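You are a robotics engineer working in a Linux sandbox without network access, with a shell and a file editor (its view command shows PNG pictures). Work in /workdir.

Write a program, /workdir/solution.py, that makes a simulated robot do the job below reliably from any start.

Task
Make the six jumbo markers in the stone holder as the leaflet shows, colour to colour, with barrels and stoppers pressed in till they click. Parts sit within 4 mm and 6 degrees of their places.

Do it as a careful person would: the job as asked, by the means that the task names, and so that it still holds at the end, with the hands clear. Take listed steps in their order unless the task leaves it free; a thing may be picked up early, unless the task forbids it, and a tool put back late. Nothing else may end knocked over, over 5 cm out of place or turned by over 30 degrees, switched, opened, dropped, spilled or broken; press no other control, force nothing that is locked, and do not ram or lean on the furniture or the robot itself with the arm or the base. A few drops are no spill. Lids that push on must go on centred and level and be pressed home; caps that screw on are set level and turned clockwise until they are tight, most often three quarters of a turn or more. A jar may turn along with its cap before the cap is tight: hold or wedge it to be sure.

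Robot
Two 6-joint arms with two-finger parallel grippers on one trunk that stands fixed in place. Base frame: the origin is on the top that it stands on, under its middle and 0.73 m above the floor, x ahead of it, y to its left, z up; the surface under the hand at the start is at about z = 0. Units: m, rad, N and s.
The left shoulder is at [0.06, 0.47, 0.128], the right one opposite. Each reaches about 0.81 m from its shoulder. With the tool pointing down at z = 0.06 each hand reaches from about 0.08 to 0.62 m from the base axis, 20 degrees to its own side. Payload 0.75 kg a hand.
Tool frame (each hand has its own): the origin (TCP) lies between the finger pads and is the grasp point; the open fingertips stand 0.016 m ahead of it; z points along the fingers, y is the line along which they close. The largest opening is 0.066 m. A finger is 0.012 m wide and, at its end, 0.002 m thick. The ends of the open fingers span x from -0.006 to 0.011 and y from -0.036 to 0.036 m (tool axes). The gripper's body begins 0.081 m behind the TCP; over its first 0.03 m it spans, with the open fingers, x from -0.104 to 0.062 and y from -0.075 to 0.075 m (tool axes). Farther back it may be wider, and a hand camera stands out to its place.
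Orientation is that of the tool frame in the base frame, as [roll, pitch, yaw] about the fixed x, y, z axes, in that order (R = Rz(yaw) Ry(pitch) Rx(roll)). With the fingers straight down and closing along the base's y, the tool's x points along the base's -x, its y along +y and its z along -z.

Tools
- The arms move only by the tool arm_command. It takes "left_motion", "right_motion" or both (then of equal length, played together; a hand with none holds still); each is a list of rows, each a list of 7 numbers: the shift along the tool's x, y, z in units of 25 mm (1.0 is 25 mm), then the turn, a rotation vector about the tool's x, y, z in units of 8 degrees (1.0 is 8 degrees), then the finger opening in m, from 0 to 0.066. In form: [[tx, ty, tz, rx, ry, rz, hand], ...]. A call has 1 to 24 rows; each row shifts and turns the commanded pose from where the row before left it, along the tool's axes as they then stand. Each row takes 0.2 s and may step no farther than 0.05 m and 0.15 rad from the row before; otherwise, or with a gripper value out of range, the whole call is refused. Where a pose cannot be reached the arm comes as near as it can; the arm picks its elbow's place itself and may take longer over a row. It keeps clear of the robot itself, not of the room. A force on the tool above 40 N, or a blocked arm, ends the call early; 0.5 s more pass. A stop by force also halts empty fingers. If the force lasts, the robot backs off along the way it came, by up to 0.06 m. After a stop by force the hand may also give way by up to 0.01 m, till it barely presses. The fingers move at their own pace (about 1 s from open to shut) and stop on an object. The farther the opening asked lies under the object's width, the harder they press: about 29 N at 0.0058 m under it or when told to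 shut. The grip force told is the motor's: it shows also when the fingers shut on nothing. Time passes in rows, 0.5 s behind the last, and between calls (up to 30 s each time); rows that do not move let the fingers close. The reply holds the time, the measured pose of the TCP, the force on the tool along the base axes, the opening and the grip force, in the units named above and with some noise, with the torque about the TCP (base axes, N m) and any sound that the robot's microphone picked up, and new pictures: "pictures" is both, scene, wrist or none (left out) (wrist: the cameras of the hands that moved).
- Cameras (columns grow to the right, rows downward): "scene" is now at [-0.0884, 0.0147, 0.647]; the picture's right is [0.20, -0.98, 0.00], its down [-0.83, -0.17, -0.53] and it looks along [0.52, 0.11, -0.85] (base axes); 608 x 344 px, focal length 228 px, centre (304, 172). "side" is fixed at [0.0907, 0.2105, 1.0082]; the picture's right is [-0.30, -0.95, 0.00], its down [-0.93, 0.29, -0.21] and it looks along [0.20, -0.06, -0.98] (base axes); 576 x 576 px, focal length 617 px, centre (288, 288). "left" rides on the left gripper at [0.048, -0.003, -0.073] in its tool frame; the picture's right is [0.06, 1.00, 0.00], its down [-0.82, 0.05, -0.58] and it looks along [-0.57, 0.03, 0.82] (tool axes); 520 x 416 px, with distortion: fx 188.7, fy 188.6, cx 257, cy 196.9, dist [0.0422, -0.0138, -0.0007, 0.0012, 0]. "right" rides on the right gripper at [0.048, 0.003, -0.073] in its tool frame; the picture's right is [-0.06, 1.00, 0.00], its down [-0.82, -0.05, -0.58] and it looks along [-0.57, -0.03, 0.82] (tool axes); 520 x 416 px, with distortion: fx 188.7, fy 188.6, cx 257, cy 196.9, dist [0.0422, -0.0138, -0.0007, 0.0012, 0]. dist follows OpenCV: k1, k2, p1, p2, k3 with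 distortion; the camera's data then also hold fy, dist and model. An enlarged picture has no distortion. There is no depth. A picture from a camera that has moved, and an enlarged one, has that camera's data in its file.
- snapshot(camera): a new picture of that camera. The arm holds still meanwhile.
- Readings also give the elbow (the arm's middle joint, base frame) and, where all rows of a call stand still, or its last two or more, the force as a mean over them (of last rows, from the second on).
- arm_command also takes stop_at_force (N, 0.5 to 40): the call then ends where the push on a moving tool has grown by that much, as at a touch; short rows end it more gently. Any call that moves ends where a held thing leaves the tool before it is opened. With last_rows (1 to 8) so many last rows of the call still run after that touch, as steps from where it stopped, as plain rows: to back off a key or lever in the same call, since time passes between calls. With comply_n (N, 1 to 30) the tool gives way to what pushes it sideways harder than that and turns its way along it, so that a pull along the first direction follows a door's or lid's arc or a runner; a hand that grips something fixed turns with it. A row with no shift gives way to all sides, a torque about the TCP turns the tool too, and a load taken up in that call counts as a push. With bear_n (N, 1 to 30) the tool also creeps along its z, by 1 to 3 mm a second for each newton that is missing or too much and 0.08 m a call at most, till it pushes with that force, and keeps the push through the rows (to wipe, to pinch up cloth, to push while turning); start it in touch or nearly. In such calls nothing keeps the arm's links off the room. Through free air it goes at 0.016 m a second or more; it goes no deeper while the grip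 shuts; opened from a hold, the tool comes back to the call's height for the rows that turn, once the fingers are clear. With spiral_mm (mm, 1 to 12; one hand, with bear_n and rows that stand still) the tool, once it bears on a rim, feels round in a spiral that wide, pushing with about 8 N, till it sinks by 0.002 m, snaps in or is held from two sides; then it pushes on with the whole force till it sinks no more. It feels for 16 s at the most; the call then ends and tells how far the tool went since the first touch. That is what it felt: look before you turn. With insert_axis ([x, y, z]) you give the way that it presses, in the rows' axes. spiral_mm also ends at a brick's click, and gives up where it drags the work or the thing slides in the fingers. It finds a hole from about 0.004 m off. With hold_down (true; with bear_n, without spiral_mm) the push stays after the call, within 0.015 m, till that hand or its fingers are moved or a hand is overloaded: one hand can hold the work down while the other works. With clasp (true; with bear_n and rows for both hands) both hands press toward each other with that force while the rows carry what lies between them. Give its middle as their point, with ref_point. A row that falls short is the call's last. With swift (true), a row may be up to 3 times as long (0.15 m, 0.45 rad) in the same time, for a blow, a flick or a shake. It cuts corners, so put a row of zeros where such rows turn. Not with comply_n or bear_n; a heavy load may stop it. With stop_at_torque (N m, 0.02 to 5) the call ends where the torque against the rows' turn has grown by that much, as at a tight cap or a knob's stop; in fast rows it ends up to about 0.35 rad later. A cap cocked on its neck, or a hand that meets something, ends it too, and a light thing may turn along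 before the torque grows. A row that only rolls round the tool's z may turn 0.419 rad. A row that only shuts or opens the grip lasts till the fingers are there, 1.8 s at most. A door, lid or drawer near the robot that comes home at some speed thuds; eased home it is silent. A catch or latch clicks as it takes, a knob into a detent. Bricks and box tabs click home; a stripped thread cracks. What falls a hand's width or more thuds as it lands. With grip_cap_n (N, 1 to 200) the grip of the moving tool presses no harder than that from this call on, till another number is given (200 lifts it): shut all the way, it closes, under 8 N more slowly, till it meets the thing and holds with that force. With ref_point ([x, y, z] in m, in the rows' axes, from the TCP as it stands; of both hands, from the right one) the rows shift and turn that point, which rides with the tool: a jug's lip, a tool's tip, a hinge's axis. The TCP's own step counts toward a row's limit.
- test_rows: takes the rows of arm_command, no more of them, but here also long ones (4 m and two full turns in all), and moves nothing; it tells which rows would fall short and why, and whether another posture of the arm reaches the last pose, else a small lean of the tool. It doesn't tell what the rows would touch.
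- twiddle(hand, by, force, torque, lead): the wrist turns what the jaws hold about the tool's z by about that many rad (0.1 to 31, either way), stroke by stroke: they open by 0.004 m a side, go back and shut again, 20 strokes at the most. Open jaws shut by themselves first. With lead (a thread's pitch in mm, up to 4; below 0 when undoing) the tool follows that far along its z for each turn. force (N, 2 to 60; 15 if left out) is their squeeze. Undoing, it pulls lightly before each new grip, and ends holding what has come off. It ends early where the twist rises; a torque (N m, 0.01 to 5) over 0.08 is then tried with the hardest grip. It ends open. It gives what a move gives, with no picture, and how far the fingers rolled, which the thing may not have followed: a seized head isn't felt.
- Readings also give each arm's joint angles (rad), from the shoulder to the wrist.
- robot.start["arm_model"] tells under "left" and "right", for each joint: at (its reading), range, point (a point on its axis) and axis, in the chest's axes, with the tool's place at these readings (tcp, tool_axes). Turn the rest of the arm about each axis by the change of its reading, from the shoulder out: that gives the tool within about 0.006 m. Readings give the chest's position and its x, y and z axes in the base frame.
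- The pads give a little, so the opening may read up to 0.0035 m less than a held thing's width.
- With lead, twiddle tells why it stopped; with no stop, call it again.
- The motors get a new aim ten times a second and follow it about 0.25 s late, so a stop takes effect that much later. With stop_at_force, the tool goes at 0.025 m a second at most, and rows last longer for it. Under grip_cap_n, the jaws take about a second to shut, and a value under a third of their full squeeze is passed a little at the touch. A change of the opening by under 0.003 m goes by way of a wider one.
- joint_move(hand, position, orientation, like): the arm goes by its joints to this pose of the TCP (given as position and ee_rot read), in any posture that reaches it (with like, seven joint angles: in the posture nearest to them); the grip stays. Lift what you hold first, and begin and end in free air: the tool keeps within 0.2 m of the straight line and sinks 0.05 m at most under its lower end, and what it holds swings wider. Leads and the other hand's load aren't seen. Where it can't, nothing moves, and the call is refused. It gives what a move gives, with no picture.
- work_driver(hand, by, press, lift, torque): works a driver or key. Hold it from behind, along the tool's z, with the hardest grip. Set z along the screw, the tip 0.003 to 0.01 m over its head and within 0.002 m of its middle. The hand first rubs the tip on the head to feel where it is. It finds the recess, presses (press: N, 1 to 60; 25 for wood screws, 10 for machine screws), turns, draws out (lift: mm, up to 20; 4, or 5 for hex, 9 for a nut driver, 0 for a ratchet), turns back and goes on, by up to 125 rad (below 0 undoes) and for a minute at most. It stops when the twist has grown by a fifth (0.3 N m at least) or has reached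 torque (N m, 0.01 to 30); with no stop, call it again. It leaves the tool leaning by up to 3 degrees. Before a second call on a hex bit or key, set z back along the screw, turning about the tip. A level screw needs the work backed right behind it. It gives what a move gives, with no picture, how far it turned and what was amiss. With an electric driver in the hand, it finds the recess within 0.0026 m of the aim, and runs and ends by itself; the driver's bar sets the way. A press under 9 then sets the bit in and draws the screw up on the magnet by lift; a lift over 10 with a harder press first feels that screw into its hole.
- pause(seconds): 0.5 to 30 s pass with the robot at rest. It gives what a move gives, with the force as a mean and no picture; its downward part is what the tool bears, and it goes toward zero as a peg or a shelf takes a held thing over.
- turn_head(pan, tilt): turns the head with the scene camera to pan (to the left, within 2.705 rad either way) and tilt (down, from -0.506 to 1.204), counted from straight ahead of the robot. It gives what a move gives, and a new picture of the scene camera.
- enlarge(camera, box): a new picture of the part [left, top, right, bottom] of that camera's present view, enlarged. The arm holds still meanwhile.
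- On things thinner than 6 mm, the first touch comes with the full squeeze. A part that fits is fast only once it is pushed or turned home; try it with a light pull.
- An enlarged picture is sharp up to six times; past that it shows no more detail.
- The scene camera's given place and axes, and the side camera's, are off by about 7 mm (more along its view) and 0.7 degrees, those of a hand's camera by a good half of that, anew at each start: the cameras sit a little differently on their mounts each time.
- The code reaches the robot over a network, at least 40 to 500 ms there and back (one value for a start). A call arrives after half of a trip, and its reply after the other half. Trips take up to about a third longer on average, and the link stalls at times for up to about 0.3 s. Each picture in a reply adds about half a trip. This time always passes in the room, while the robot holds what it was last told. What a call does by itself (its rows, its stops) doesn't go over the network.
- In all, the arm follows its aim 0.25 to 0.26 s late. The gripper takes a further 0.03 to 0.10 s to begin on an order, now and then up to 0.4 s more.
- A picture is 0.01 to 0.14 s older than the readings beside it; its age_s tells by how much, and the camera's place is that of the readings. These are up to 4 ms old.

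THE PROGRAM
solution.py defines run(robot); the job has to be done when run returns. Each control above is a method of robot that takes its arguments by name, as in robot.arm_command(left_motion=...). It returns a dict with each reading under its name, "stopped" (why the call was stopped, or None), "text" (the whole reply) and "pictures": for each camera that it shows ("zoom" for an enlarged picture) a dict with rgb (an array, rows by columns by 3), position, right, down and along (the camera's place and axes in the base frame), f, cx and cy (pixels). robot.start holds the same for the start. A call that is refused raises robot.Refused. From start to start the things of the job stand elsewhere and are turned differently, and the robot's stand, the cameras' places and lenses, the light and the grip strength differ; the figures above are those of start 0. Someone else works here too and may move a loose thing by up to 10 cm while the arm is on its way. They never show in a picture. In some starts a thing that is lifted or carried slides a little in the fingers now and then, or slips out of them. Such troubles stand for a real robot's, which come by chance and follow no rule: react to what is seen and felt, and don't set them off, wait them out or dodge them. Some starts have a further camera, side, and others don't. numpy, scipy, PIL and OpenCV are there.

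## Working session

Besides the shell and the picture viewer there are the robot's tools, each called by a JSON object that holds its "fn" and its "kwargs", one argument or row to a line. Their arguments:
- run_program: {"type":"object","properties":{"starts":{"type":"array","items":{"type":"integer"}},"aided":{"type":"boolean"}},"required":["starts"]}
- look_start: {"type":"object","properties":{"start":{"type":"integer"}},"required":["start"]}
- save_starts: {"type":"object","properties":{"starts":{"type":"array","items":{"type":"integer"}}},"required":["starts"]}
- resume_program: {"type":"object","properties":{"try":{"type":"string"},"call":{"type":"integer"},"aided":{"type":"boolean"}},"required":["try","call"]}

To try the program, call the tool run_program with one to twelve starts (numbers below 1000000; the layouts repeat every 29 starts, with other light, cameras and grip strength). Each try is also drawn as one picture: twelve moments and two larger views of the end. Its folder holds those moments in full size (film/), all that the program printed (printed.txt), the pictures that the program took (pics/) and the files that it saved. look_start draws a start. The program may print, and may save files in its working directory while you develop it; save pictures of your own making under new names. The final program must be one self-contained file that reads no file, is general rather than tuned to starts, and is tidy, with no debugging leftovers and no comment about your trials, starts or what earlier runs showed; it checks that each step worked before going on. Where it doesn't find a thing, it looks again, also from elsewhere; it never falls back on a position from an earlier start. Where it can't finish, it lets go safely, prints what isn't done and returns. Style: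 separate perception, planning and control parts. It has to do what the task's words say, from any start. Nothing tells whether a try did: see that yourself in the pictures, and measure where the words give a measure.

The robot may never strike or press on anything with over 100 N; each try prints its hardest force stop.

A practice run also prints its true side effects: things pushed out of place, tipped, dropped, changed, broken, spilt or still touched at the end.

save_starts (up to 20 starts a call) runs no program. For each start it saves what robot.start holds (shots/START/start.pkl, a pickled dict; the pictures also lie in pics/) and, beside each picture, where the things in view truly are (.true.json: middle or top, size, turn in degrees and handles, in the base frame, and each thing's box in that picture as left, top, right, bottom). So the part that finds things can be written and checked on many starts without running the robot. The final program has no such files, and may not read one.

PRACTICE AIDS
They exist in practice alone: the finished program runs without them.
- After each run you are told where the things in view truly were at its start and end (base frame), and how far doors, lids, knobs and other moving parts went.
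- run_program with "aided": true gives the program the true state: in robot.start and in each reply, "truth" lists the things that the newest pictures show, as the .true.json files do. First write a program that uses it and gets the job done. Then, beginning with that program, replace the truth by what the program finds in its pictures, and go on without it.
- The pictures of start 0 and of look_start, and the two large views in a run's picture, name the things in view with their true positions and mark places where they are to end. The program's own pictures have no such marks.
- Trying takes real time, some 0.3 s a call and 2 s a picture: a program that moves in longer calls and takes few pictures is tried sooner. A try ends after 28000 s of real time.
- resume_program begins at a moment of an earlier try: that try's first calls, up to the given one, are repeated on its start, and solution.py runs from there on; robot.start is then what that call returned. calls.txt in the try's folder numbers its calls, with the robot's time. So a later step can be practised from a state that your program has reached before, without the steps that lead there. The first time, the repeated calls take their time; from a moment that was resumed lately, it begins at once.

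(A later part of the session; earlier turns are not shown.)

```bash
cd /workdir; cat src/c_vision.py
```

```text
# ======================================================================================
# Perception: fitting outlines to pictures
# ======================================================================================

# Lowest hue, highest hue and least saturation of each paint.
PAINTS = np.array([(-12, 16, 0.70), (17, 32, 0.77), (37, 62, 0.70),
                   (80, 145, 0.48), (210, 243, 0.48), (255, 320, 0.50)], np.float32)
TIP = 0.016  # how far the fingertips stand ahead of the grip's origin


def soft(x, width):
    return np.clip(x / width + 0.5, 0.0, 1.0)


def hue_match(hue, kinds):
    low, high = PAINTS[kinds, 0], PAINTS[kinds, 1]
    return soft((high - low) / 2 - np.abs((hue - (low + high) / 2 + 180) % 360 - 180), 3)


class View:
    """An undistorted picture, its camera as stated, and where it shows each paint."""

    def __init__(self, picture):
        self.rgb = picture["rgb"].astype(np.float32)
        self.height, self.width = self.rgb.shape[:2]
        self.f = picture["f"]
        self.centre = np.array([picture["cx"], picture["cy"]]) - 0.5
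        axes = np.column_stack([picture["right"], picture["down"], picture["along"]])
        self.stated = Pose(picture["position"], Rotation.from_matrix(axes).as_matrix())
        self.smooth = cv2.GaussianBlur(self.rgb, (0, 0), 0.7) / 255
        hue, self.saturation, self.value = cv2.split(cv2.cvtColor(self.smooth, cv2.COLOR_RGB2HSV))
        self.paints = np.array([hue_match(hue, colour) * soft(self.saturation - PAINTS[colour, 2], 0.08)
                                * soft(self.value - 0.055, 0.03) for colour in range(6)], np.float32)
        self.masked = np.zeros(self.rgb.shape[:2], np.uint8)  # pixels that the fingers cover

    def pixels(self, camera, points):
        local = (points - camera.p) @ camera.R
        return local[..., :2] / np.maximum(local[..., 2:], 1e-3) * self.f + self.centre

    def inside(self, pixels, margin=3):
        return ((pixels > margin) & (pixels < np.array([self.width, self.height]) - 1 - margin)).all(-1)

    def lookup(self, image, pixels, layer=None):
        column = np.clip(np.rint(pixels[..., 0]), 0, self.width - 1).astype(int)
        row = np.clip(np.rint(pixels[..., 1]), 0, self.height - 1).astype(int)
        return image[row, column] if layer is None else image[layer, row, column]

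    def shows(self, camera, points):
        pixels = self.pixels(camera, points)
        ahead = (points - camera.p) @ camera.axis > 0.02
        return ahead & self.inside(pixels) & (self.lookup(self.masked, pixels) == 0)

    def at_height(self, camera, pixels, height):
        """Where the rays through these pixels meet a level plane."""
        rays = np.c_[(np.atleast_2d(pixels) - self.centre) / self.f, np.ones(len(np.atleast_2d(pixels)))]
        rays = rays @ camera.R.T
        return camera.p + rays * ((height - camera.p[2]) / np.minimum(rays[:, 2:], -1e-3))


class Outline:
    """Points on expected edges, with tangents, outward directions, kinds and owners."""

    def __init__(self, strokes=()):
        strokes = [s for s in strokes if len(s[0])]
        self.points, self.tangents, self.outward = (
            np.vstack([s[i] for s in strokes]) if strokes else np.zeros((0, 3)) for i in range(3))
        counts = [len(s[0]) for s in strokes]
        self.kinds = np.repeat([s[3] for s in strokes], counts).astype(int)
        self.owners = np.repeat(np.array([s[4] for s in strokes], object), counts)

    def __len__(self):
        return len(self.points)

    def __getitem__(self, which):
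        chosen = Outline()
        for name, values in vars(self).items():
            setattr(chosen, name, values[which])
        return chosen


def arc(centre, e1, e2, radius, start, end, count):
    angles = (start + (np.arange(count) + 0.5) / max(count, 1) * (end - start))[:, None]
    radial = np.cos(angles) * e1 + np.sin(angles) * e2
    return centre + radius * radial, np.cos(angles) * e2 - np.sin(angles) * e1, radial


def segment(a, b, outward, count):
    steps = ((np.arange(count) + 0.5) / max(count, 1))[:, None]
    return a + steps * (b - a), np.tile(unit(b - a), (count, 1)), np.tile(outward, (count, 1))


def part_strokes(part, pose, eye, f):
    """The silhouette of a part seen from eye, and the rim of its bore."""
    axis, toward = pose.axis, eye - pose.p
    eye_height = toward @ axis
    eye_radius = max(np.linalg.norm(toward - eye_height * axis), 1e-6)
    e1 = unit(toward - eye_height * axis)
    e2 = np.cross(axis, e1)
    density = min(f / np.linalg.norm(toward) / 3.0, 900.0)
    strokes = []
    for piece in part.shape.pieces:
        kind = part.colour if piece.look == OWN else piece.look
        corners = piece.corners
        limits = [np.pi if eye_height > corners[0][1] else 0.0]  # each face shows up to this angle
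        for (r0, z0), (r1, z1) in zip(corners, corners[1:]):
            slope = (r1 - r0) / (z0 - z1)
            limit = np.arccos(np.clip((r0 - slope * (eye_height - z0)) / eye_radius, -1, 1))
            limits.append(limit)
            if 0.2 < limit < np.pi - 0.2:
                seen = (z0 - z1) * eye_radius / np.linalg.norm(toward - axis * (z0 + z1) / 2)
                for side in (1, -1):
                    radial = np.cos(limit) * e1 + side * np.sin(limit) * e2
                    strokes.append((*segment(pose.p + r0 * radial + z0 * axis, pose.p + r1 * radial + z1 * axis,
                                             radial, int(min(seen * density, 45))), kind, part))
        limits.append(np.pi if eye_height < corners[-1][1] else 0.0)
        for i, (radius, height) in enumerate(corners):
            if (i == 0 and not piece.ends[0]) or (i == len(corners) - 1 and not piece.ends[1]):
                continue
            count = int(round(abs(limits[i] - limits[i + 1]) * max(radius * density, 3.0)))
            for side in (1, -1):
                strokes.append((*arc(pose.p + height * axis, e1, side * e2, radius,
                                     limits[i], limits[i + 1], count), kind, part))
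    if part.shape.bore and eye_height > 0.25 * eye_radius:
        count = max(12, int(2 * np.pi * part.shape.bore * density))
        strokes.append((*arc(pose.p, e1, e2, part.shape.bore, 0, 2 * np.pi, count), DARK, part))
    return strokes


def block_strokes(block, free_holes, eye, f):
    """The far edges of the grey holder, or the empty holes of a wooden rack."""
    pose = block.pose
    if block.hole_radius:
        return [(*arc(block.hole(i), pose.R[:, 0], pose.R[:, 1], block.hole_radius, 0, 2 * np.pi, 16), DARK, block)
                for i in free_holes]
    corners = pose(np.array([(-1, -1, 2), (1, -1, 2), (1, 1, 2), (-1, 1, 2)]) * block.size / 2)
    strokes = []
    for a, b in zip(corners, np.roll(corners, -1, 0)):
        outward = unit(np.cross(b - a, UP))
        if (eye - a) @ outward < 0:
            strokes.append((*segment(a, b, outward, int(np.linalg.norm(b - a) / 0.005)), PALE, block))
    return strokes


def finger_strokes(opening):
    """The edges of both fingertips in the grip's frame."""
    strokes = []
    for side in (-1, 1):
        near, far, back, outer, outer_back = (
            np.array([x, side * (opening / 2 + y), TIP + z]) for x, y, z in (
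                (0.0048, 0.0, 0.0), (-0.0048, 0.0, 0.0), (-0.0130, 0.0022, -0.02),
                (0.0048, 0.0015, 0.0), (0.0085, 0.0108, -0.02)))
        inward = np.array([0.0, -side, 0.0])
        strokes += [(*segment(near, far, inward, 12), DARK, None), (*segment(far, back, inward, 20), DARK, None),
                    (*segment(outer, outer_back, UP - inward, 24), DARK, None)]
    return strokes


def mask_fingers(view, mount, opening):
    """Mark the pixels that the fingers cover; mount is the camera's pose in the grip's frame."""
    for side in (-1, 1):
        corners = np.array([(x, side * (opening / 2 + y), TIP + z) for x, y, z in (
            (0.006, -0.001, 0.001), (-0.006, -0.001, 0.001), (0.006, 0.003, 0.001), (-0.03, 0.003, -0.06),
            (0.017, 0.032, -0.055), (0.017, 0.09, -0.055), (-0.03, 0.09, -0.06))])
        cv2.fillConvexPoly(view.masked, cv2.convexHull(view.pixels(mount, corners).astype(np.int32)), 1)


def hidden(points, eye, solids, blocks=()):
    """Which points lie behind or within one of the (shape, pose) solids or the blocks."""
    covered = np.zeros(len(points), bool)
    for shape, pose in solids:
        start = (eye - pose.p) @ pose.R
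        rays = (points - eye) @ pose.R
        for piece in shape.pieces:
            radius = max(r for r, _ in piece.corners) - 0.0004
            top, bottom = piece.corners[0][1] - 0.0015, piece.corners[-1][1] + 0.001
            a = np.maximum((rays[:, :2] ** 2).sum(1), 1e-12)
            b = rays[:, :2] @ start[:2]
            root = np.sqrt(np.maximum(b * b - a * (start[:2] @ start[:2] - radius ** 2), 0.0))
            levels = (np.array([[top], [bottom]]) - start[2]) / (rays[:, 2] + 1e-12)
            enter = np.maximum((-b - root) / a, levels.min(0))
            leave = np.minimum((-b + root) / a, levels.max(0))
            covered |= (enter < leave) & (enter < 1.0) & (leave > 0.0)
    for block in blocks:
        half = np.array(block.size) / 2
        start = (eye - block.pose.p) @ block.pose.R - UP * half[2]
        rays = (points - eye) @ block.pose.R + 1e-12
        faces = np.array([(half - 0.0005 - start) / rays, (0.0005 - half - start) / rays])
        enter, leave = faces.min(0).max(1), faces.max(0).min(1)
        covered |= (enter < leave) & (enter < 1.0) & (leave > 0.0)
    return covered


def sample(image, pixels):
    pixels = pixels.astype(np.float32)
    return cv2.remap(image, pixels[..., 0], pixels[..., 1], cv2.INTER_LINEAR, borderMode=cv2.BORDER_REPLICATE)


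def find_edges(view, camera, outline, reach):
    """Search across each outline point for its edge: the pixel found, the normal and whether it was found."""
    expected = view.pixels(camera, outline.points)
    along = view.pixels(camera, outline.points + 1e-4 * outline.tangents) - expected
    normals = np.c_[-along[:, 1], along[:, 0]] / (np.linalg.norm(along, axis=1, keepdims=True) + 1e-12)
    outward = view.pixels(camera, outline.points + 1e-4 * outline.outward) - expected
    normals *= np.where((normals * outward).sum(1, keepdims=True) < 0, -1.0, 1.0)
    offsets = np.arange(-reach - 4, reach + 4.01, 0.5)
    rungs = expected[:, None] + offsets[None, :, None] * normals[:, None]
    colours = sample(view.rgb, rungs)
    hue, saturation, value = cv2.split(cv2.cvtColor(sample(view.smooth, rungs), cv2.COLOR_RGB2HSV))
    kinds = outline.kinds[:, None]
    tint = hue_match(hue, np.minimum(kinds, 5)) * saturation * soft(value - 0.045, 0.03)
    likeness = np.select([kinds == DARK, kinds == PALE], [-np.log(value + 0.05), -saturation], tint)

    middle = np.arange(8, len(offsets) - 8)
    before, after = colours[:, middle - 2], colours[:, middle + 2]
    contrast = np.linalg.norm(after - before, axis=2) / (np.linalg.norm(after + before, axis=2) / 2 + 20)
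    fitting = (likeness[:, middle - 5] - likeness[:, middle + 5]) / 0.35
    score = np.minimum(fitting, 1) * (fitting > 0.4) * contrast * np.exp(-0.5 * (offsets[middle] / reach) ** 2)
    best = middle[score.argmax(1)]

    rows, window = np.arange(len(best))[:, None], best[:, None] + np.arange(-4, 5)
    profile = colours[rows, window]
    slopes = np.einsum("ijk,ik->ij", np.diff(profile, axis=1), profile[:, -1] - profile[:, 0])
    slopes = np.maximum(slopes - 0.15 * slopes.max(1, keepdims=True), 0)
    shift = offsets[best] + slopes @ (np.arange(-4, 4) + 0.5) * 0.5 / (slopes.sum(1) + 1e-9)
    found = expected + shift[:, None] * normals
    return found, normals, (score.max(1) > 0.04) & view.inside(found)


@dataclass
class Fit:
    """A camera pose that lays an outline on a picture's edges."""
    camera: Pose
    outline: Outline
    matched: np.ndarray      # per outline point: its edge was found where the pose puts it
    misses: np.ndarray = None

    def count(self, owner=None):
        return int(self.matched.sum() if owner is None else self.matched[self.outline.owners == owner].sum())

    def share(self, owner=None):
        expected = len(self.outline) if owner is None else (self.outline.owners == owner).sum()
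        return self.count(owner) / max(expected, 1)


def fit_camera(view, camera, outline_from, slack, pivot=None, prior=None, reaches=(8, 5, 3, 2, 2)):
    """Move the camera until outline_from(camera) lies on the picture's edges.

    slack is how far (m, then rad about the pivot) the result is expected to lie from the prior pose.
    """
    prior = prior or camera
    pivot = camera.p if pivot is None else pivot
    stiffness = 1.0 / np.repeat(slack, 6 // len(slack)) ** 2
    for reach in reaches:
        outline = outline_from(camera)
        if len(outline) < 8:
            return Fit(camera, outline, np.zeros(len(outline), bool))
        found, normals, valid = find_edges(view, camera, outline, reach)
        for _ in range(4):
            misses = ((found - view.pixels(camera, outline.points)) * normals).sum(1)
            local = (outline.points - camera.p) @ camera.R
            gradient = np.c_[normals, -(normals * local[:, :2]).sum(1) / local[:, 2]] * view.f / local[:, 2:]
            gradient = gradient @ camera.R.T
            jacobian = -np.c_[gradient, np.cross(outline.points - pivot, gradient)]
            weights = valid / (1 + (misses / (0.2 * reach)) ** 2) / 0.6 ** 2
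            back = prior @ camera.inverse()
            pull = np.r_[back(pivot) - pivot, rotvec_of(back.R)]
            normal = jacobian.T @ (jacobian * weights[:, None]) + np.diag(stiffness)
            step = np.linalg.solve(normal, jacobian.T @ (weights * misses) + stiffness * pull)
            camera = camera.turned(turn(step[3:]), pivot).shifted(step[:3])
    return Fit(camera, outline, valid & (np.abs(misses) < 1.0), np.where(valid, misses, np.nan))


def best_shift(view, camera, outline, shifts, depth=0.003):
    """Of these shifts of the camera, the one that puts most paint inside the outline and least outside."""
    outline = outline[outline.kinds < DARK]
    outline = outline[::max(1, len(outline) // 150)]
    if not len(outline):
        return camera
    paints = np.array([cv2.blur(layer, (3, 3)) for layer in view.paints])
    score = np.zeros(len(shifts))
    for sign in (1, -1):
        pixels = view.pixels(camera, (outline.points - sign * depth * outline.outward)[None] - shifts[:, None])
        score += sign * (view.lookup(paints, pixels, outline.kinds[None]) * view.inside(pixels)).sum(1)
    return camera.shifted(shifts[np.argmax(score - 20 * np.linalg.norm(shifts, axis=1))])


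def lattice(*spans_and_steps):
    axes = [np.arange(-round(span / step), round(span / step) + 1) * step for span, step in spans_and_steps]
    return np.stack(np.meshgrid(*axes, indexing="ij"), -1).reshape(-1, len(axes))


def world_outline(view, world, things, camera, also_hiding=()):
    """The visible outline of these parts and blocks."""
    strokes = []
    for thing in things:
        if isinstance(thing, Block):
            strokes += block_strokes(thing, world.free_holes(thing), camera.p, view.f)
        elif view.inside(view.pixels(camera, thing.pose.p), -250):
            strokes += part_strokes(thing, thing.pose, camera.p, view.f)
    outline = Outline(strokes)
    outline = outline[view.shows(camera, outline.points)]
    solids = [(part.shape, part.pose) for part in world.located()] + list(also_hiding)
    return outline[~hidden(outline.points, camera.p, solids, [b for b in world.blocks if b.pose])]


def fit_mount(view, stated, opening):
    """The camera's pose in the grip's frame, from the fingertips in its picture."""
    outline = Outline(finger_strokes(opening))
    shifts = lattice((0.016, 0.001), (0.012, 0.001), (0.018, 0.002))
    light = np.log(view.value + 0.03)
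    few = outline[::3]
    outside, inside = (view.lookup(light, view.pixels(stated, (few.points + d * few.outward)[None] - shifts[:, None]))
                       for d in (0.001, -0.001))
    start = stated.shifted(shifts[np.argmax(np.clip(outside - inside, -1, 0.7).sum(1))])
    return fit_camera(view, start, lambda camera: outline[view.shows(camera, outline.points)],
                      (0.02, 0.002), reaches=(6, 4, 3, 2))


def fit_part(view, camera, part, pose, slack, visible=None, reaches=(12, 8, 5, 3, 2, 2)):
    """Fit one part's pose, starting from pose, in the frame in which the camera is given."""
    def outline_from(moved):
        outline = Outline(part_strokes(part, pose, moved.p, view.f))
        keep = view.inside(view.pixels(moved, outline.points))
        keep &= ~hidden(outline.points, moved.p, [(part.shape, pose)])
        if visible:
            keep &= visible((camera @ moved.inverse())(outline.points))
        return outline[keep]

    span = min(2 * slack[0], 0.014)
    start = best_shift(view, camera, outline_from(camera), lattice(*[(span, span / 6)] * 3), 0.0015)
    fit = fit_camera(view, start, outline_from, slack, pose.p, camera, reaches)
    moved = camera @ fit.camera.inverse() @ pose
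    return Pose(moved.p, turn_onto(pose.axis, moved.axis) @ pose.R), fit
```

```bash
cd /workdir; cat src/e_arm.py dev/dbg.py dev/hand0.py dev/x1.py dev/x2.py dev/load.py dev/build.sh
```

```text
# ======================================================================================
# Control: one arm
# ======================================================================================

MOVING_JOINTS = [0, 1, 3, 4, 5, 6]
FULLY_OPEN = 0.066


class Chain:
    """An arm's kinematics in the base frame, as its readings count them."""

    def __init__(self, start, side):
        model = start["arm_model"][side]
        chest = Pose(start["chest position"], np.transpose(start["chest axes"]))
        self.at = np.array(model["at"])[MOVING_JOINTS]
        self.range = np.array(model["range"])[MOVING_JOINTS]
        self.points = chest(np.array(model["point"])[MOVING_JOINTS])
        self.axes = np.array([unit(chest.R @ a) for a in np.array(model["axis"])[MOVING_JOINTS]])
        self.tool = chest @ Pose(model["tcp"], Rotation.from_matrix(np.transpose(model["tool_axes"])).as_matrix())

    def frames(self, joints):
        """The tool's pose, and a point on and the direction of each joint's axis."""
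        R, shift, points, axes = np.eye(3), np.zeros(3), [], []
        for point, axis, angle in zip(self.points, self.axes, joints - self.at):
            points.append(R @ point + shift)
            axes.append(R @ axis)
            R = R @ turn(axis * angle)
            shift = points[-1] - R @ point
        return Pose(shift, R) @ self.tool, np.array(points), np.array(axes)

    def forward(self, joints):
        return self.frames(joints)[0]

    def jacobian(self, joints):
        tool, points, axes = self.frames(joints)
        return np.vstack([np.cross(axes, tool.p - points).T, axes.T])

    def inverse(self, pose, joints):
        joints = np.array(joints, float)
        for _ in range(25):
            tool = self.forward(joints)
            error = np.r_[pose.p - tool.p, rotvec_of(pose.R @ tool.R.T)]
            if np.abs(error).max() < 1e-5:
                break
            jacobian = self.jacobian(joints)
            step = np.linalg.solve(jacobian.T @ jacobian + 1e-6 * np.eye(6), jacobian.T @ error)
            joints += step * min(1.0, 0.4 / np.abs(step).max())
        return joints


def between(a, b, share):
    return Pose(a.p + share * (b.p - a.p), turn(share * rotvec_of(b.R @ a.R.T)) @ a.R)


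def line(a, b, stride=0.035):
    """Poses from a (left out) to b, no farther apart than one row may step."""
    angle = np.linalg.norm(rotvec_of(b.R @ a.R.T))
    count = int(max(1, np.ceil(np.linalg.norm(b.p - a.p) / stride), np.ceil(angle / 0.13)))
    return [between(a, b, (i + 1) / count) for i in range(count)]


class Arm:
    """Moves one arm. All its poses are those of the TCP as the readings count them."""

    def __init__(self, robot, side):
        self.robot, self.side = robot, side
        self.chain = Chain(robot.start, side)
        self.read(robot.start)
        self.aim = self.pose       # where the rows have left the commanded pose
        self.grip = FULLY_OPEN     # the opening that is asked for

    def read(self, reply):
        self.reply = reply
        self.pose = Pose(reply[f"{self.side}_position"],
                         Rotation.from_euler("xyz", reply[f"{self.side}_ee_rot"]).as_matrix())
        self.joints = np.array(reply[f"{self.side}_joint angles"])[MOVING_JOINTS]
        self.force = np.array(reply[f"{self.side}_ft_force"])
        self.opening = reply[f"{self.side}_grip_width"]

    def command(self, aims, **options):
        """Lead the commanded pose through these aims; return why it was stopped, or None."""
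        rows = []
        for aim in aims:
            for pose in line(self.aim, aim, 0.048):
                step = self.aim.inverse() @ pose
                rows.append([*map(float, step.p / 0.025), *map(float, rotvec_of(step.R) / np.radians(8)), self.grip])
                self.aim = pose
        for first in range(0, len(rows), 24):
            self.read(self.robot.arm_command(**{f"{self.side}_motion": rows[first:first + 24]}, **options))
            trace(self, rows, options)
            if self.reply["stopped"]:
                self.aim = self.pose
                return self.reply["stopped"]
        return None

    def set_grip(self, opening, **options):
        self.grip = float(opening)
        return self.command([self.aim], **options)

    def travel(self, *poses, stride=0.035):
        """Go through these poses in straight lines, to within the joints' friction."""
        aims = []
        for pose in poses:
            aims += line(aims[-1] if aims else self.aim, pose, stride)
        return self.command(aims)

    def lower(self, point, goal, tolerance):
        """Bring a point of the tool down onto goal, steering sideways on the way.

        The joints' friction keeps the path straight only while they turn one way, so a miss is
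        mended by rising and coming down again.
        """
        for attempt in range(4):
            if attempt:
                self.command([self.aim.shifted(0.024 * UP + 0.5 * sideways)])
            for _ in range(14):
                miss = goal - self.pose(point)
                sideways, height = miss * LEVEL, -miss[2]
                if height < 0.0012:
                    break
                gain = 0.5 if np.linalg.norm(sideways) < 0.001 else 0.9
                if self.command([self.aim.shifted(gain * sideways - np.clip(0.55 * height, 0.002, 0.02) * UP)]):
                    return False
            if np.linalg.norm(sideways) < tolerance * (1 + 0.25 * attempt):
                break
        return height < 0.0012
import pickle
from PIL import Image
np.set_printoptions(precision=2, suppress=True, linewidth=200)
LOG=[]; PICS={}; VERB=[1]
def trace(arm,rows,options):
    r=arm.reply; LOG.append(dict(side=arm.side,aim=(arm.aim.p,arm.aim.R),opt=options,n=len(rows),r={k:v for k,v in r.items() if k not in('pictures',)}))
    extra=[l for l in r['text'].split('\n') if not l.startswith(('time','left_','right_','chest','head','left joints','right joints'))]
    if VERB[0]: print(f"   [{arm.side[0]} t={r['time']:.1f} n={len(rows)} p={arm.pose.p*1000} e={(arm.pose.p-arm.aim.p)*1000} f={arm.force} w={arm.opening*1000:.1f} gf={r[arm.side+'_gripper_force']}]",options or '',r['stopped'] or '',*extra)
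def keep(name,pic,**kw):
    PICS[name]=dict(pic,**kw); Image.fromarray(pic['rgb']).save(name+'.png')
def saveall(): pickle.dump(LOG,open('log.pkl','wb')); pickle.dump(PICS,open('pics.pkl','wb'))
def draw(view,fits,k=2):
    im=cv2.resize(view.rgb.astype(np.uint8),None,fx=k,fy=k,interpolation=cv2.INTER_CUBIC)
    for f in fits:
        for u,m in zip(view.pixels(f.camera,f.outline.points),f.matched):
            if np.abs(u).max()<1e4: cv2.circle(im,tuple(((u+0.5)*k).astype(int)),1,(255,255,255) if m else (255,0,255),-1)
    return im
def toolR(head,tilt):
    c,s=np.cos(head),np.sin(head); z=np.array([c*np.sin(tilt),s*np.sin(tilt),-np.cos(tilt)]); y=np.array([-s,c,0]); return np.column_stack([np.cross(y,z),y,z])
def truth_world(truth):
    w=World(); T={t['name']:t for t in truth}; h=T['stone marker holder']
    w.holder.pose=on_table(*h['centre'][:2],np.radians(h['yaw']))
    for c in range(6): w.parts[CAP,c].stand_in(w.holder,c,CAP_TOP)
    for shape,nm,slots in ((BARREL,'marker barrel',{4:3,0:4,2:5,1:0,5:1,3:2}),(CORE,'ink core',{2:6,4:7,0:8,5:9,3:10,1:11})):
        rack=w.racks[shape]; est=[]
        for c,i in slots.items():
            t=T.get(f'{COLOURS[c]} {nm}')
            if t: yaw=np.radians(t['yaw']); est.append(np.array(t['centre'][:2])-turn(UP*yaw)[:2,:2]@rack.holes[i])
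            w.parts[shape,c].stand_in(rack,i,RACKED_TOP[shape])
        rack.pose=on_table(*np.mean(est,0),yaw)
    for c in range(6):
        t=T.get(f'{COLOURS[c]} end stopper')
        if t: w.parts[STOPPER,c].local=Pose([*t['centre'][:2],0.021])
    return w
def saved_truth(s):
    import json,glob; T={}
    for f in glob.glob(f'/workdir/shots/{s}/pics/*.true.json'):
        j=json.load(open(f)); j=j['things'] if isinstance(j,dict) else j
        for t in j: T[t['name']]=t
    return list(T.values())
GRIP=Pose((0.0029,0,0.0008))
class Hand(Arm):
    def __init__(s,robot,side,world):
        super().__init__(robot,side); s.world=world; s.raw=robot.start['pictures'][side]
        s.mount=(s.pose@GRIP).inverse()@View(s.raw).stated; s.dp=np.zeros(3); s.dR=np.eye(3); s.held=None; s.k=0
    def true(s):
        g=s.pose@GRIP; return Pose(g.p+s.dp,s.dR@g.R)
    def reading(s,T): return Pose(T.p-s.dp,s.dR.T@T.R)@GRIP.inverse()
    def shot(s,name,zoom=1.8,cy=0):
        hw,hh=260/zoom,208/zoom; cy=max(cy,hh)
        pic=s.robot.enlarge(camera=s.side,box=[257-hw,cy-hh,257+hw,cy+hh])['pictures']['zoom']; s.k+=1; s.name=f'{s.side[0]}{s.k:02d}_{name}'
        keep(s.name,pic,p=s.pose.p,R=s.pose.R,w=s.opening,mount=(s.mount.p,s.mount.R)); return View(pic)
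    def calibrate(s):
        v=s.shot('cal',2.2,170); f=fit_mount(v,s.mount,s.opening); s.mount=f.camera; print('mount',s.mount.p*1000,f.share())
    def look(s,things,name,span=0.02,held=True):
        v=s.shot(name); mask_fingers(v,s.mount,s.opening); fits=[]; hide=[]
        cam0=s.true()@s.mount
        if s.held:
            s.inhand,f=fit_part(v,s.mount,s.held,s.inhand,(0.003,0.05)); fits.append(f)
            print('  held',s.inhand.p*1000,'axis',np.degrees(np.arctan2(s.inhand.axis[:2],-s.inhand.axis[2])),f.count(),round(f.share(),2))
        def of(cam): return world_outline(v,s.world,things,cam,[(s.held.shape,cam@s.mount.inverse()@s.inhand)] if s.held else [])
        cam=best_shift(v,cam0,of(cam0),lattice((span,span/10),(span,span/10),(span,span/4)))
        f=fit_camera(v,cam,of,(0.01,0.02 if len(things)>1 else 0.001),prior=cam0); fits.append(f)
        T=f.camera@s.mount.inverse(); g=s.pose@GRIP; s.dp=T.p-g.p; s.dR=T.R@g.R.T
        print('look',s.name,f.count(),round(f.share(),2),'dp',s.dp*1000,'dR',np.degrees(rotvec_of(s.dR)),'stated',(s.pose.inverse()@v.stated).p*1000)
        PICS[s.name].update(cam=(f.camera.p,f.camera.R),inhand=(s.inhand.p,s.inhand.R) if s.held else None)
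        Image.fromarray(draw(v,fits)).save('d_'+s.name+'.png'); return v,f
    def head(s,p): return np.arctan2(p[1]-s.chain.points[0][1],p[0]-s.chain.points[0][0])
    def pick(s,part,tilt,depth,b=0.004,dh=0.0,opening=0.04,hover=0.03,things=None):
        R=toolR(s.head(part.pose.p)+dh,tilt)
        def G(): return Pose(part.pose.p-UP*depth-R[:,2]*(TIP-b),R)
        s.grip=opening; z=max(s.aim.p[2],0.21)
        A=s.reading(G()); s.travel(Pose([*s.aim.p[:2],z],s.aim.R),Pose([*A.p[:2],z],A.R),A.shifted(UP*(depth+hover)))
        things=things or ([part.block]+[p for p in s.world.located() if p.block is part.block] if part.block else [part])
        s.look(things,'pick')
        s.lower(np.zeros(3),s.reading(G()).p+UP*(depth+0.008),0.001)
        v,f=s.look(things,'pick',0.004)
        P,f=fit_part(v,f.camera,part,part.pose,(0.002,0.02),lambda X:v.shows(f.camera,X)); print('  own fit',(P.p-part.pose.p)*1000,P.axis,f.share())
        part.local=part.block.pose.inverse()@P if part.block else P
        s.lower(np.zeros(3),s.reading(G()).p,0.003); print('  grasp miss',(s.true().p-G().p)*1000)
        s.set_grip(0.0); s.inhand=s.true().inverse()@part.pose; s.held=part; part.local=None; part.block=None
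        print('  expect',s.inhand.p*1000,np.degrees(np.arctan2(s.inhand.axis[:2],-s.inhand.axis[2])))
    def over(s,point,tilt,dh=0.0):
        R=toolR(s.head(point)+dh,tilt); R=turn_onto(R@s.inhand.axis,UP)@R
        return s.reading(Pose(point+UP*s.held.shape.length-R@s.inhand.p,R))
    def tip(s): return (s.true()@s.inhand)([0,0,-s.held.shape.length])
    def tip_in_tool(s): return (GRIP@s.inhand)([0,0,-s.held.shape.length])
def far(robot,cam,P,k,name):
    c=robot.start['pictures'][cam]; v=View(c); u=v.pixels(v.stated,np.array(P,float)); hw,hh=v.width/2/k,v.height/2/k
    u=np.clip(u,[hw,hh],[v.width-hw,v.height-hh]); keep(name,robot.enlarge(camera=cam,box=[float(x) for x in (u[0]-hw,u[1]-hh,u[0]+hw,u[1]+hh)])['pictures']['zoom'])
def run(robot):
    try: go(robot)
    finally: saveall()
def tr(L,name): print('  TRUTH',[(t['centre'],t.get('tilt')) for t in L.reply.get('truth',[]) if t['name']==name])
def insert(L,mouth,tilt,depth,step,tag,off=np.zeros(3)):
    w=L.world; things=[w.holder]+[p for p in w.located() if p.block is w.holder]
    L.travel(L.over(mouth+UP*0.04,tilt)); L.look(things,'place')
    far(L.robot,'scene',L.tip(),6,'sc'+tag); L.shot('held'+tag,3.0,60)
    L.travel(L.over(mouth+UP*0.025,tilt))
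    def goal(h): return L.pose(L.tip_in_tool())+mouth+off+UP*h-L.tip()
    L.lower(L.tip_in_tool(),goal(0.008),0.002); L.look(things,'place',0.003); print('  tip miss',(L.tip()-mouth)*1000)
    L.lower(L.tip_in_tool(),goal(0.002),0.0006); print('  tip miss',(L.tip()-mouth)*1000)
    for i in range(int(depth/step)):
        lat=(mouth+off-L.tip())*LEVEL
        L.command([L.aim.shifted(-UP*step+0.5*lat)]); print('  tip',(L.tip()-mouth)*1000)
        if 'snap' in L.reply['text']: break
    L.look(things,'in',0.003); print('  tip',(L.tip()-mouth)*1000)
def go(robot):
    w=truth_world(robot.start['truth']); L=Hand(robot,'left',w); Rr=Hand(robot,'right',w); L.calibrate()
    Rr.travel(Pose((0.28,-0.4,0.25),Rr.aim.R))
    c=2
    part=w.parts[BARREL,c]; L.pick(part,0.3,0.016)
    L.travel(L.aim.shifted(UP*0.05),stride=0.015); L.travel(L.aim.shifted(UP*0.11))
    mouth=w.parts[CAP,c].pose.p; L.travel(L.over(mouth+UP*0.11,0.3)); insert(L,mouth,0.3,0.052,0.005,'b')
    L.command([L.pose.shifted(-UP*0.003)]); L.set_grip(0.035); L.held=None; L.travel(L.aim.shifted(UP*0.06)); part.stand_in(w.holder,c,0.141)
    mouth=part.pose.p
    part=w.parts[CORE,c]; L.pick(part,0.65,0.016,opening=0.03)
    L.travel(L.aim.shifted(UP*0.04),stride=0.015); L.travel(L.aim.shifted(UP*0.07)); L.travel(L.over(mouth+UP*0.04,0.65)); insert(L,mouth,0.65,0.05,0.005,'c')
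    L.set_grip(0.03); L.held=None; L.shot('dropped',3.0,120); tr(L,'yellow ink core'); L.travel(L.aim.shifted(UP*0.03)); far(robot,'side',mouth,6,'sd_core')
    part=w.parts[STOPPER,c]; L.pick(part,0.5,0.005,opening=0.04)
    L.travel(L.aim.shifted(UP*0.2)); insert(L,mouth,0.5,0.036,0.003,'s')
    L.command([L.pose.shifted(-UP*0.003)]); L.set_grip(0.035); L.held=None; L.travel(L.aim.shifted(UP*0.03)); L.shot('done',3.0,120); far(robot,'scene',mouth,6,'sc_done')
def run(robot):
    VERB[0]=0; arms=[Arm(robot,s) for s in ('left','right')]
    for A,y in zip(arms,(0.47,-0.47)): A.travel(Pose([*A.aim.p[:2],max(0.24,A.aim.p[2])],A.aim.R),Pose((0.33,y,0.26),toolR(0,0.5)))
    keep('room',robot.turn_head(pan=0.0,tilt=0.3)['pictures']['scene'])
    pic=robot.turn_head(pan=0.1,tilt=1.0)['pictures']['scene']; keep('all',pic); v=View(pic)
    u=v.pixels(v.stated,np.array([(0.0,0.35,0),(0.0,-0.35,0),(0.56,-0.42,0),(0.56,0.4,0),(0.45,0.56,0.14),(0.12,0.56,0.14)]))
    lo,hi=u.min(0),u.max(0); size=np.array([608,344])*((hi-lo)/[608,344]).max()/2; lo=(lo+hi)/2-size
    for i in range(2):
        for j in range(2):
            a=lo+size*[i,j]; keep(f't{i}{j}',robot.enlarge(camera='scene',box=[float(x) for x in (*a,*(a+size))])['pictures']['zoom'],box=(*a,*(a+size)))
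    saveall()
import glob as _g
for _f in sorted(_g.glob('/workdir/src/*.py'))+['/workdir/dev/dbg.py']: exec(compile(open(_f).read(),_f,'exec'))
#!/bin/bash
# usage: build.sh [extra files]   (no extras = final program)
cd /workdir; cat src/*.py "$@" > solution.py; python3 -m py_compile solution.py && wc -l solution.py
```

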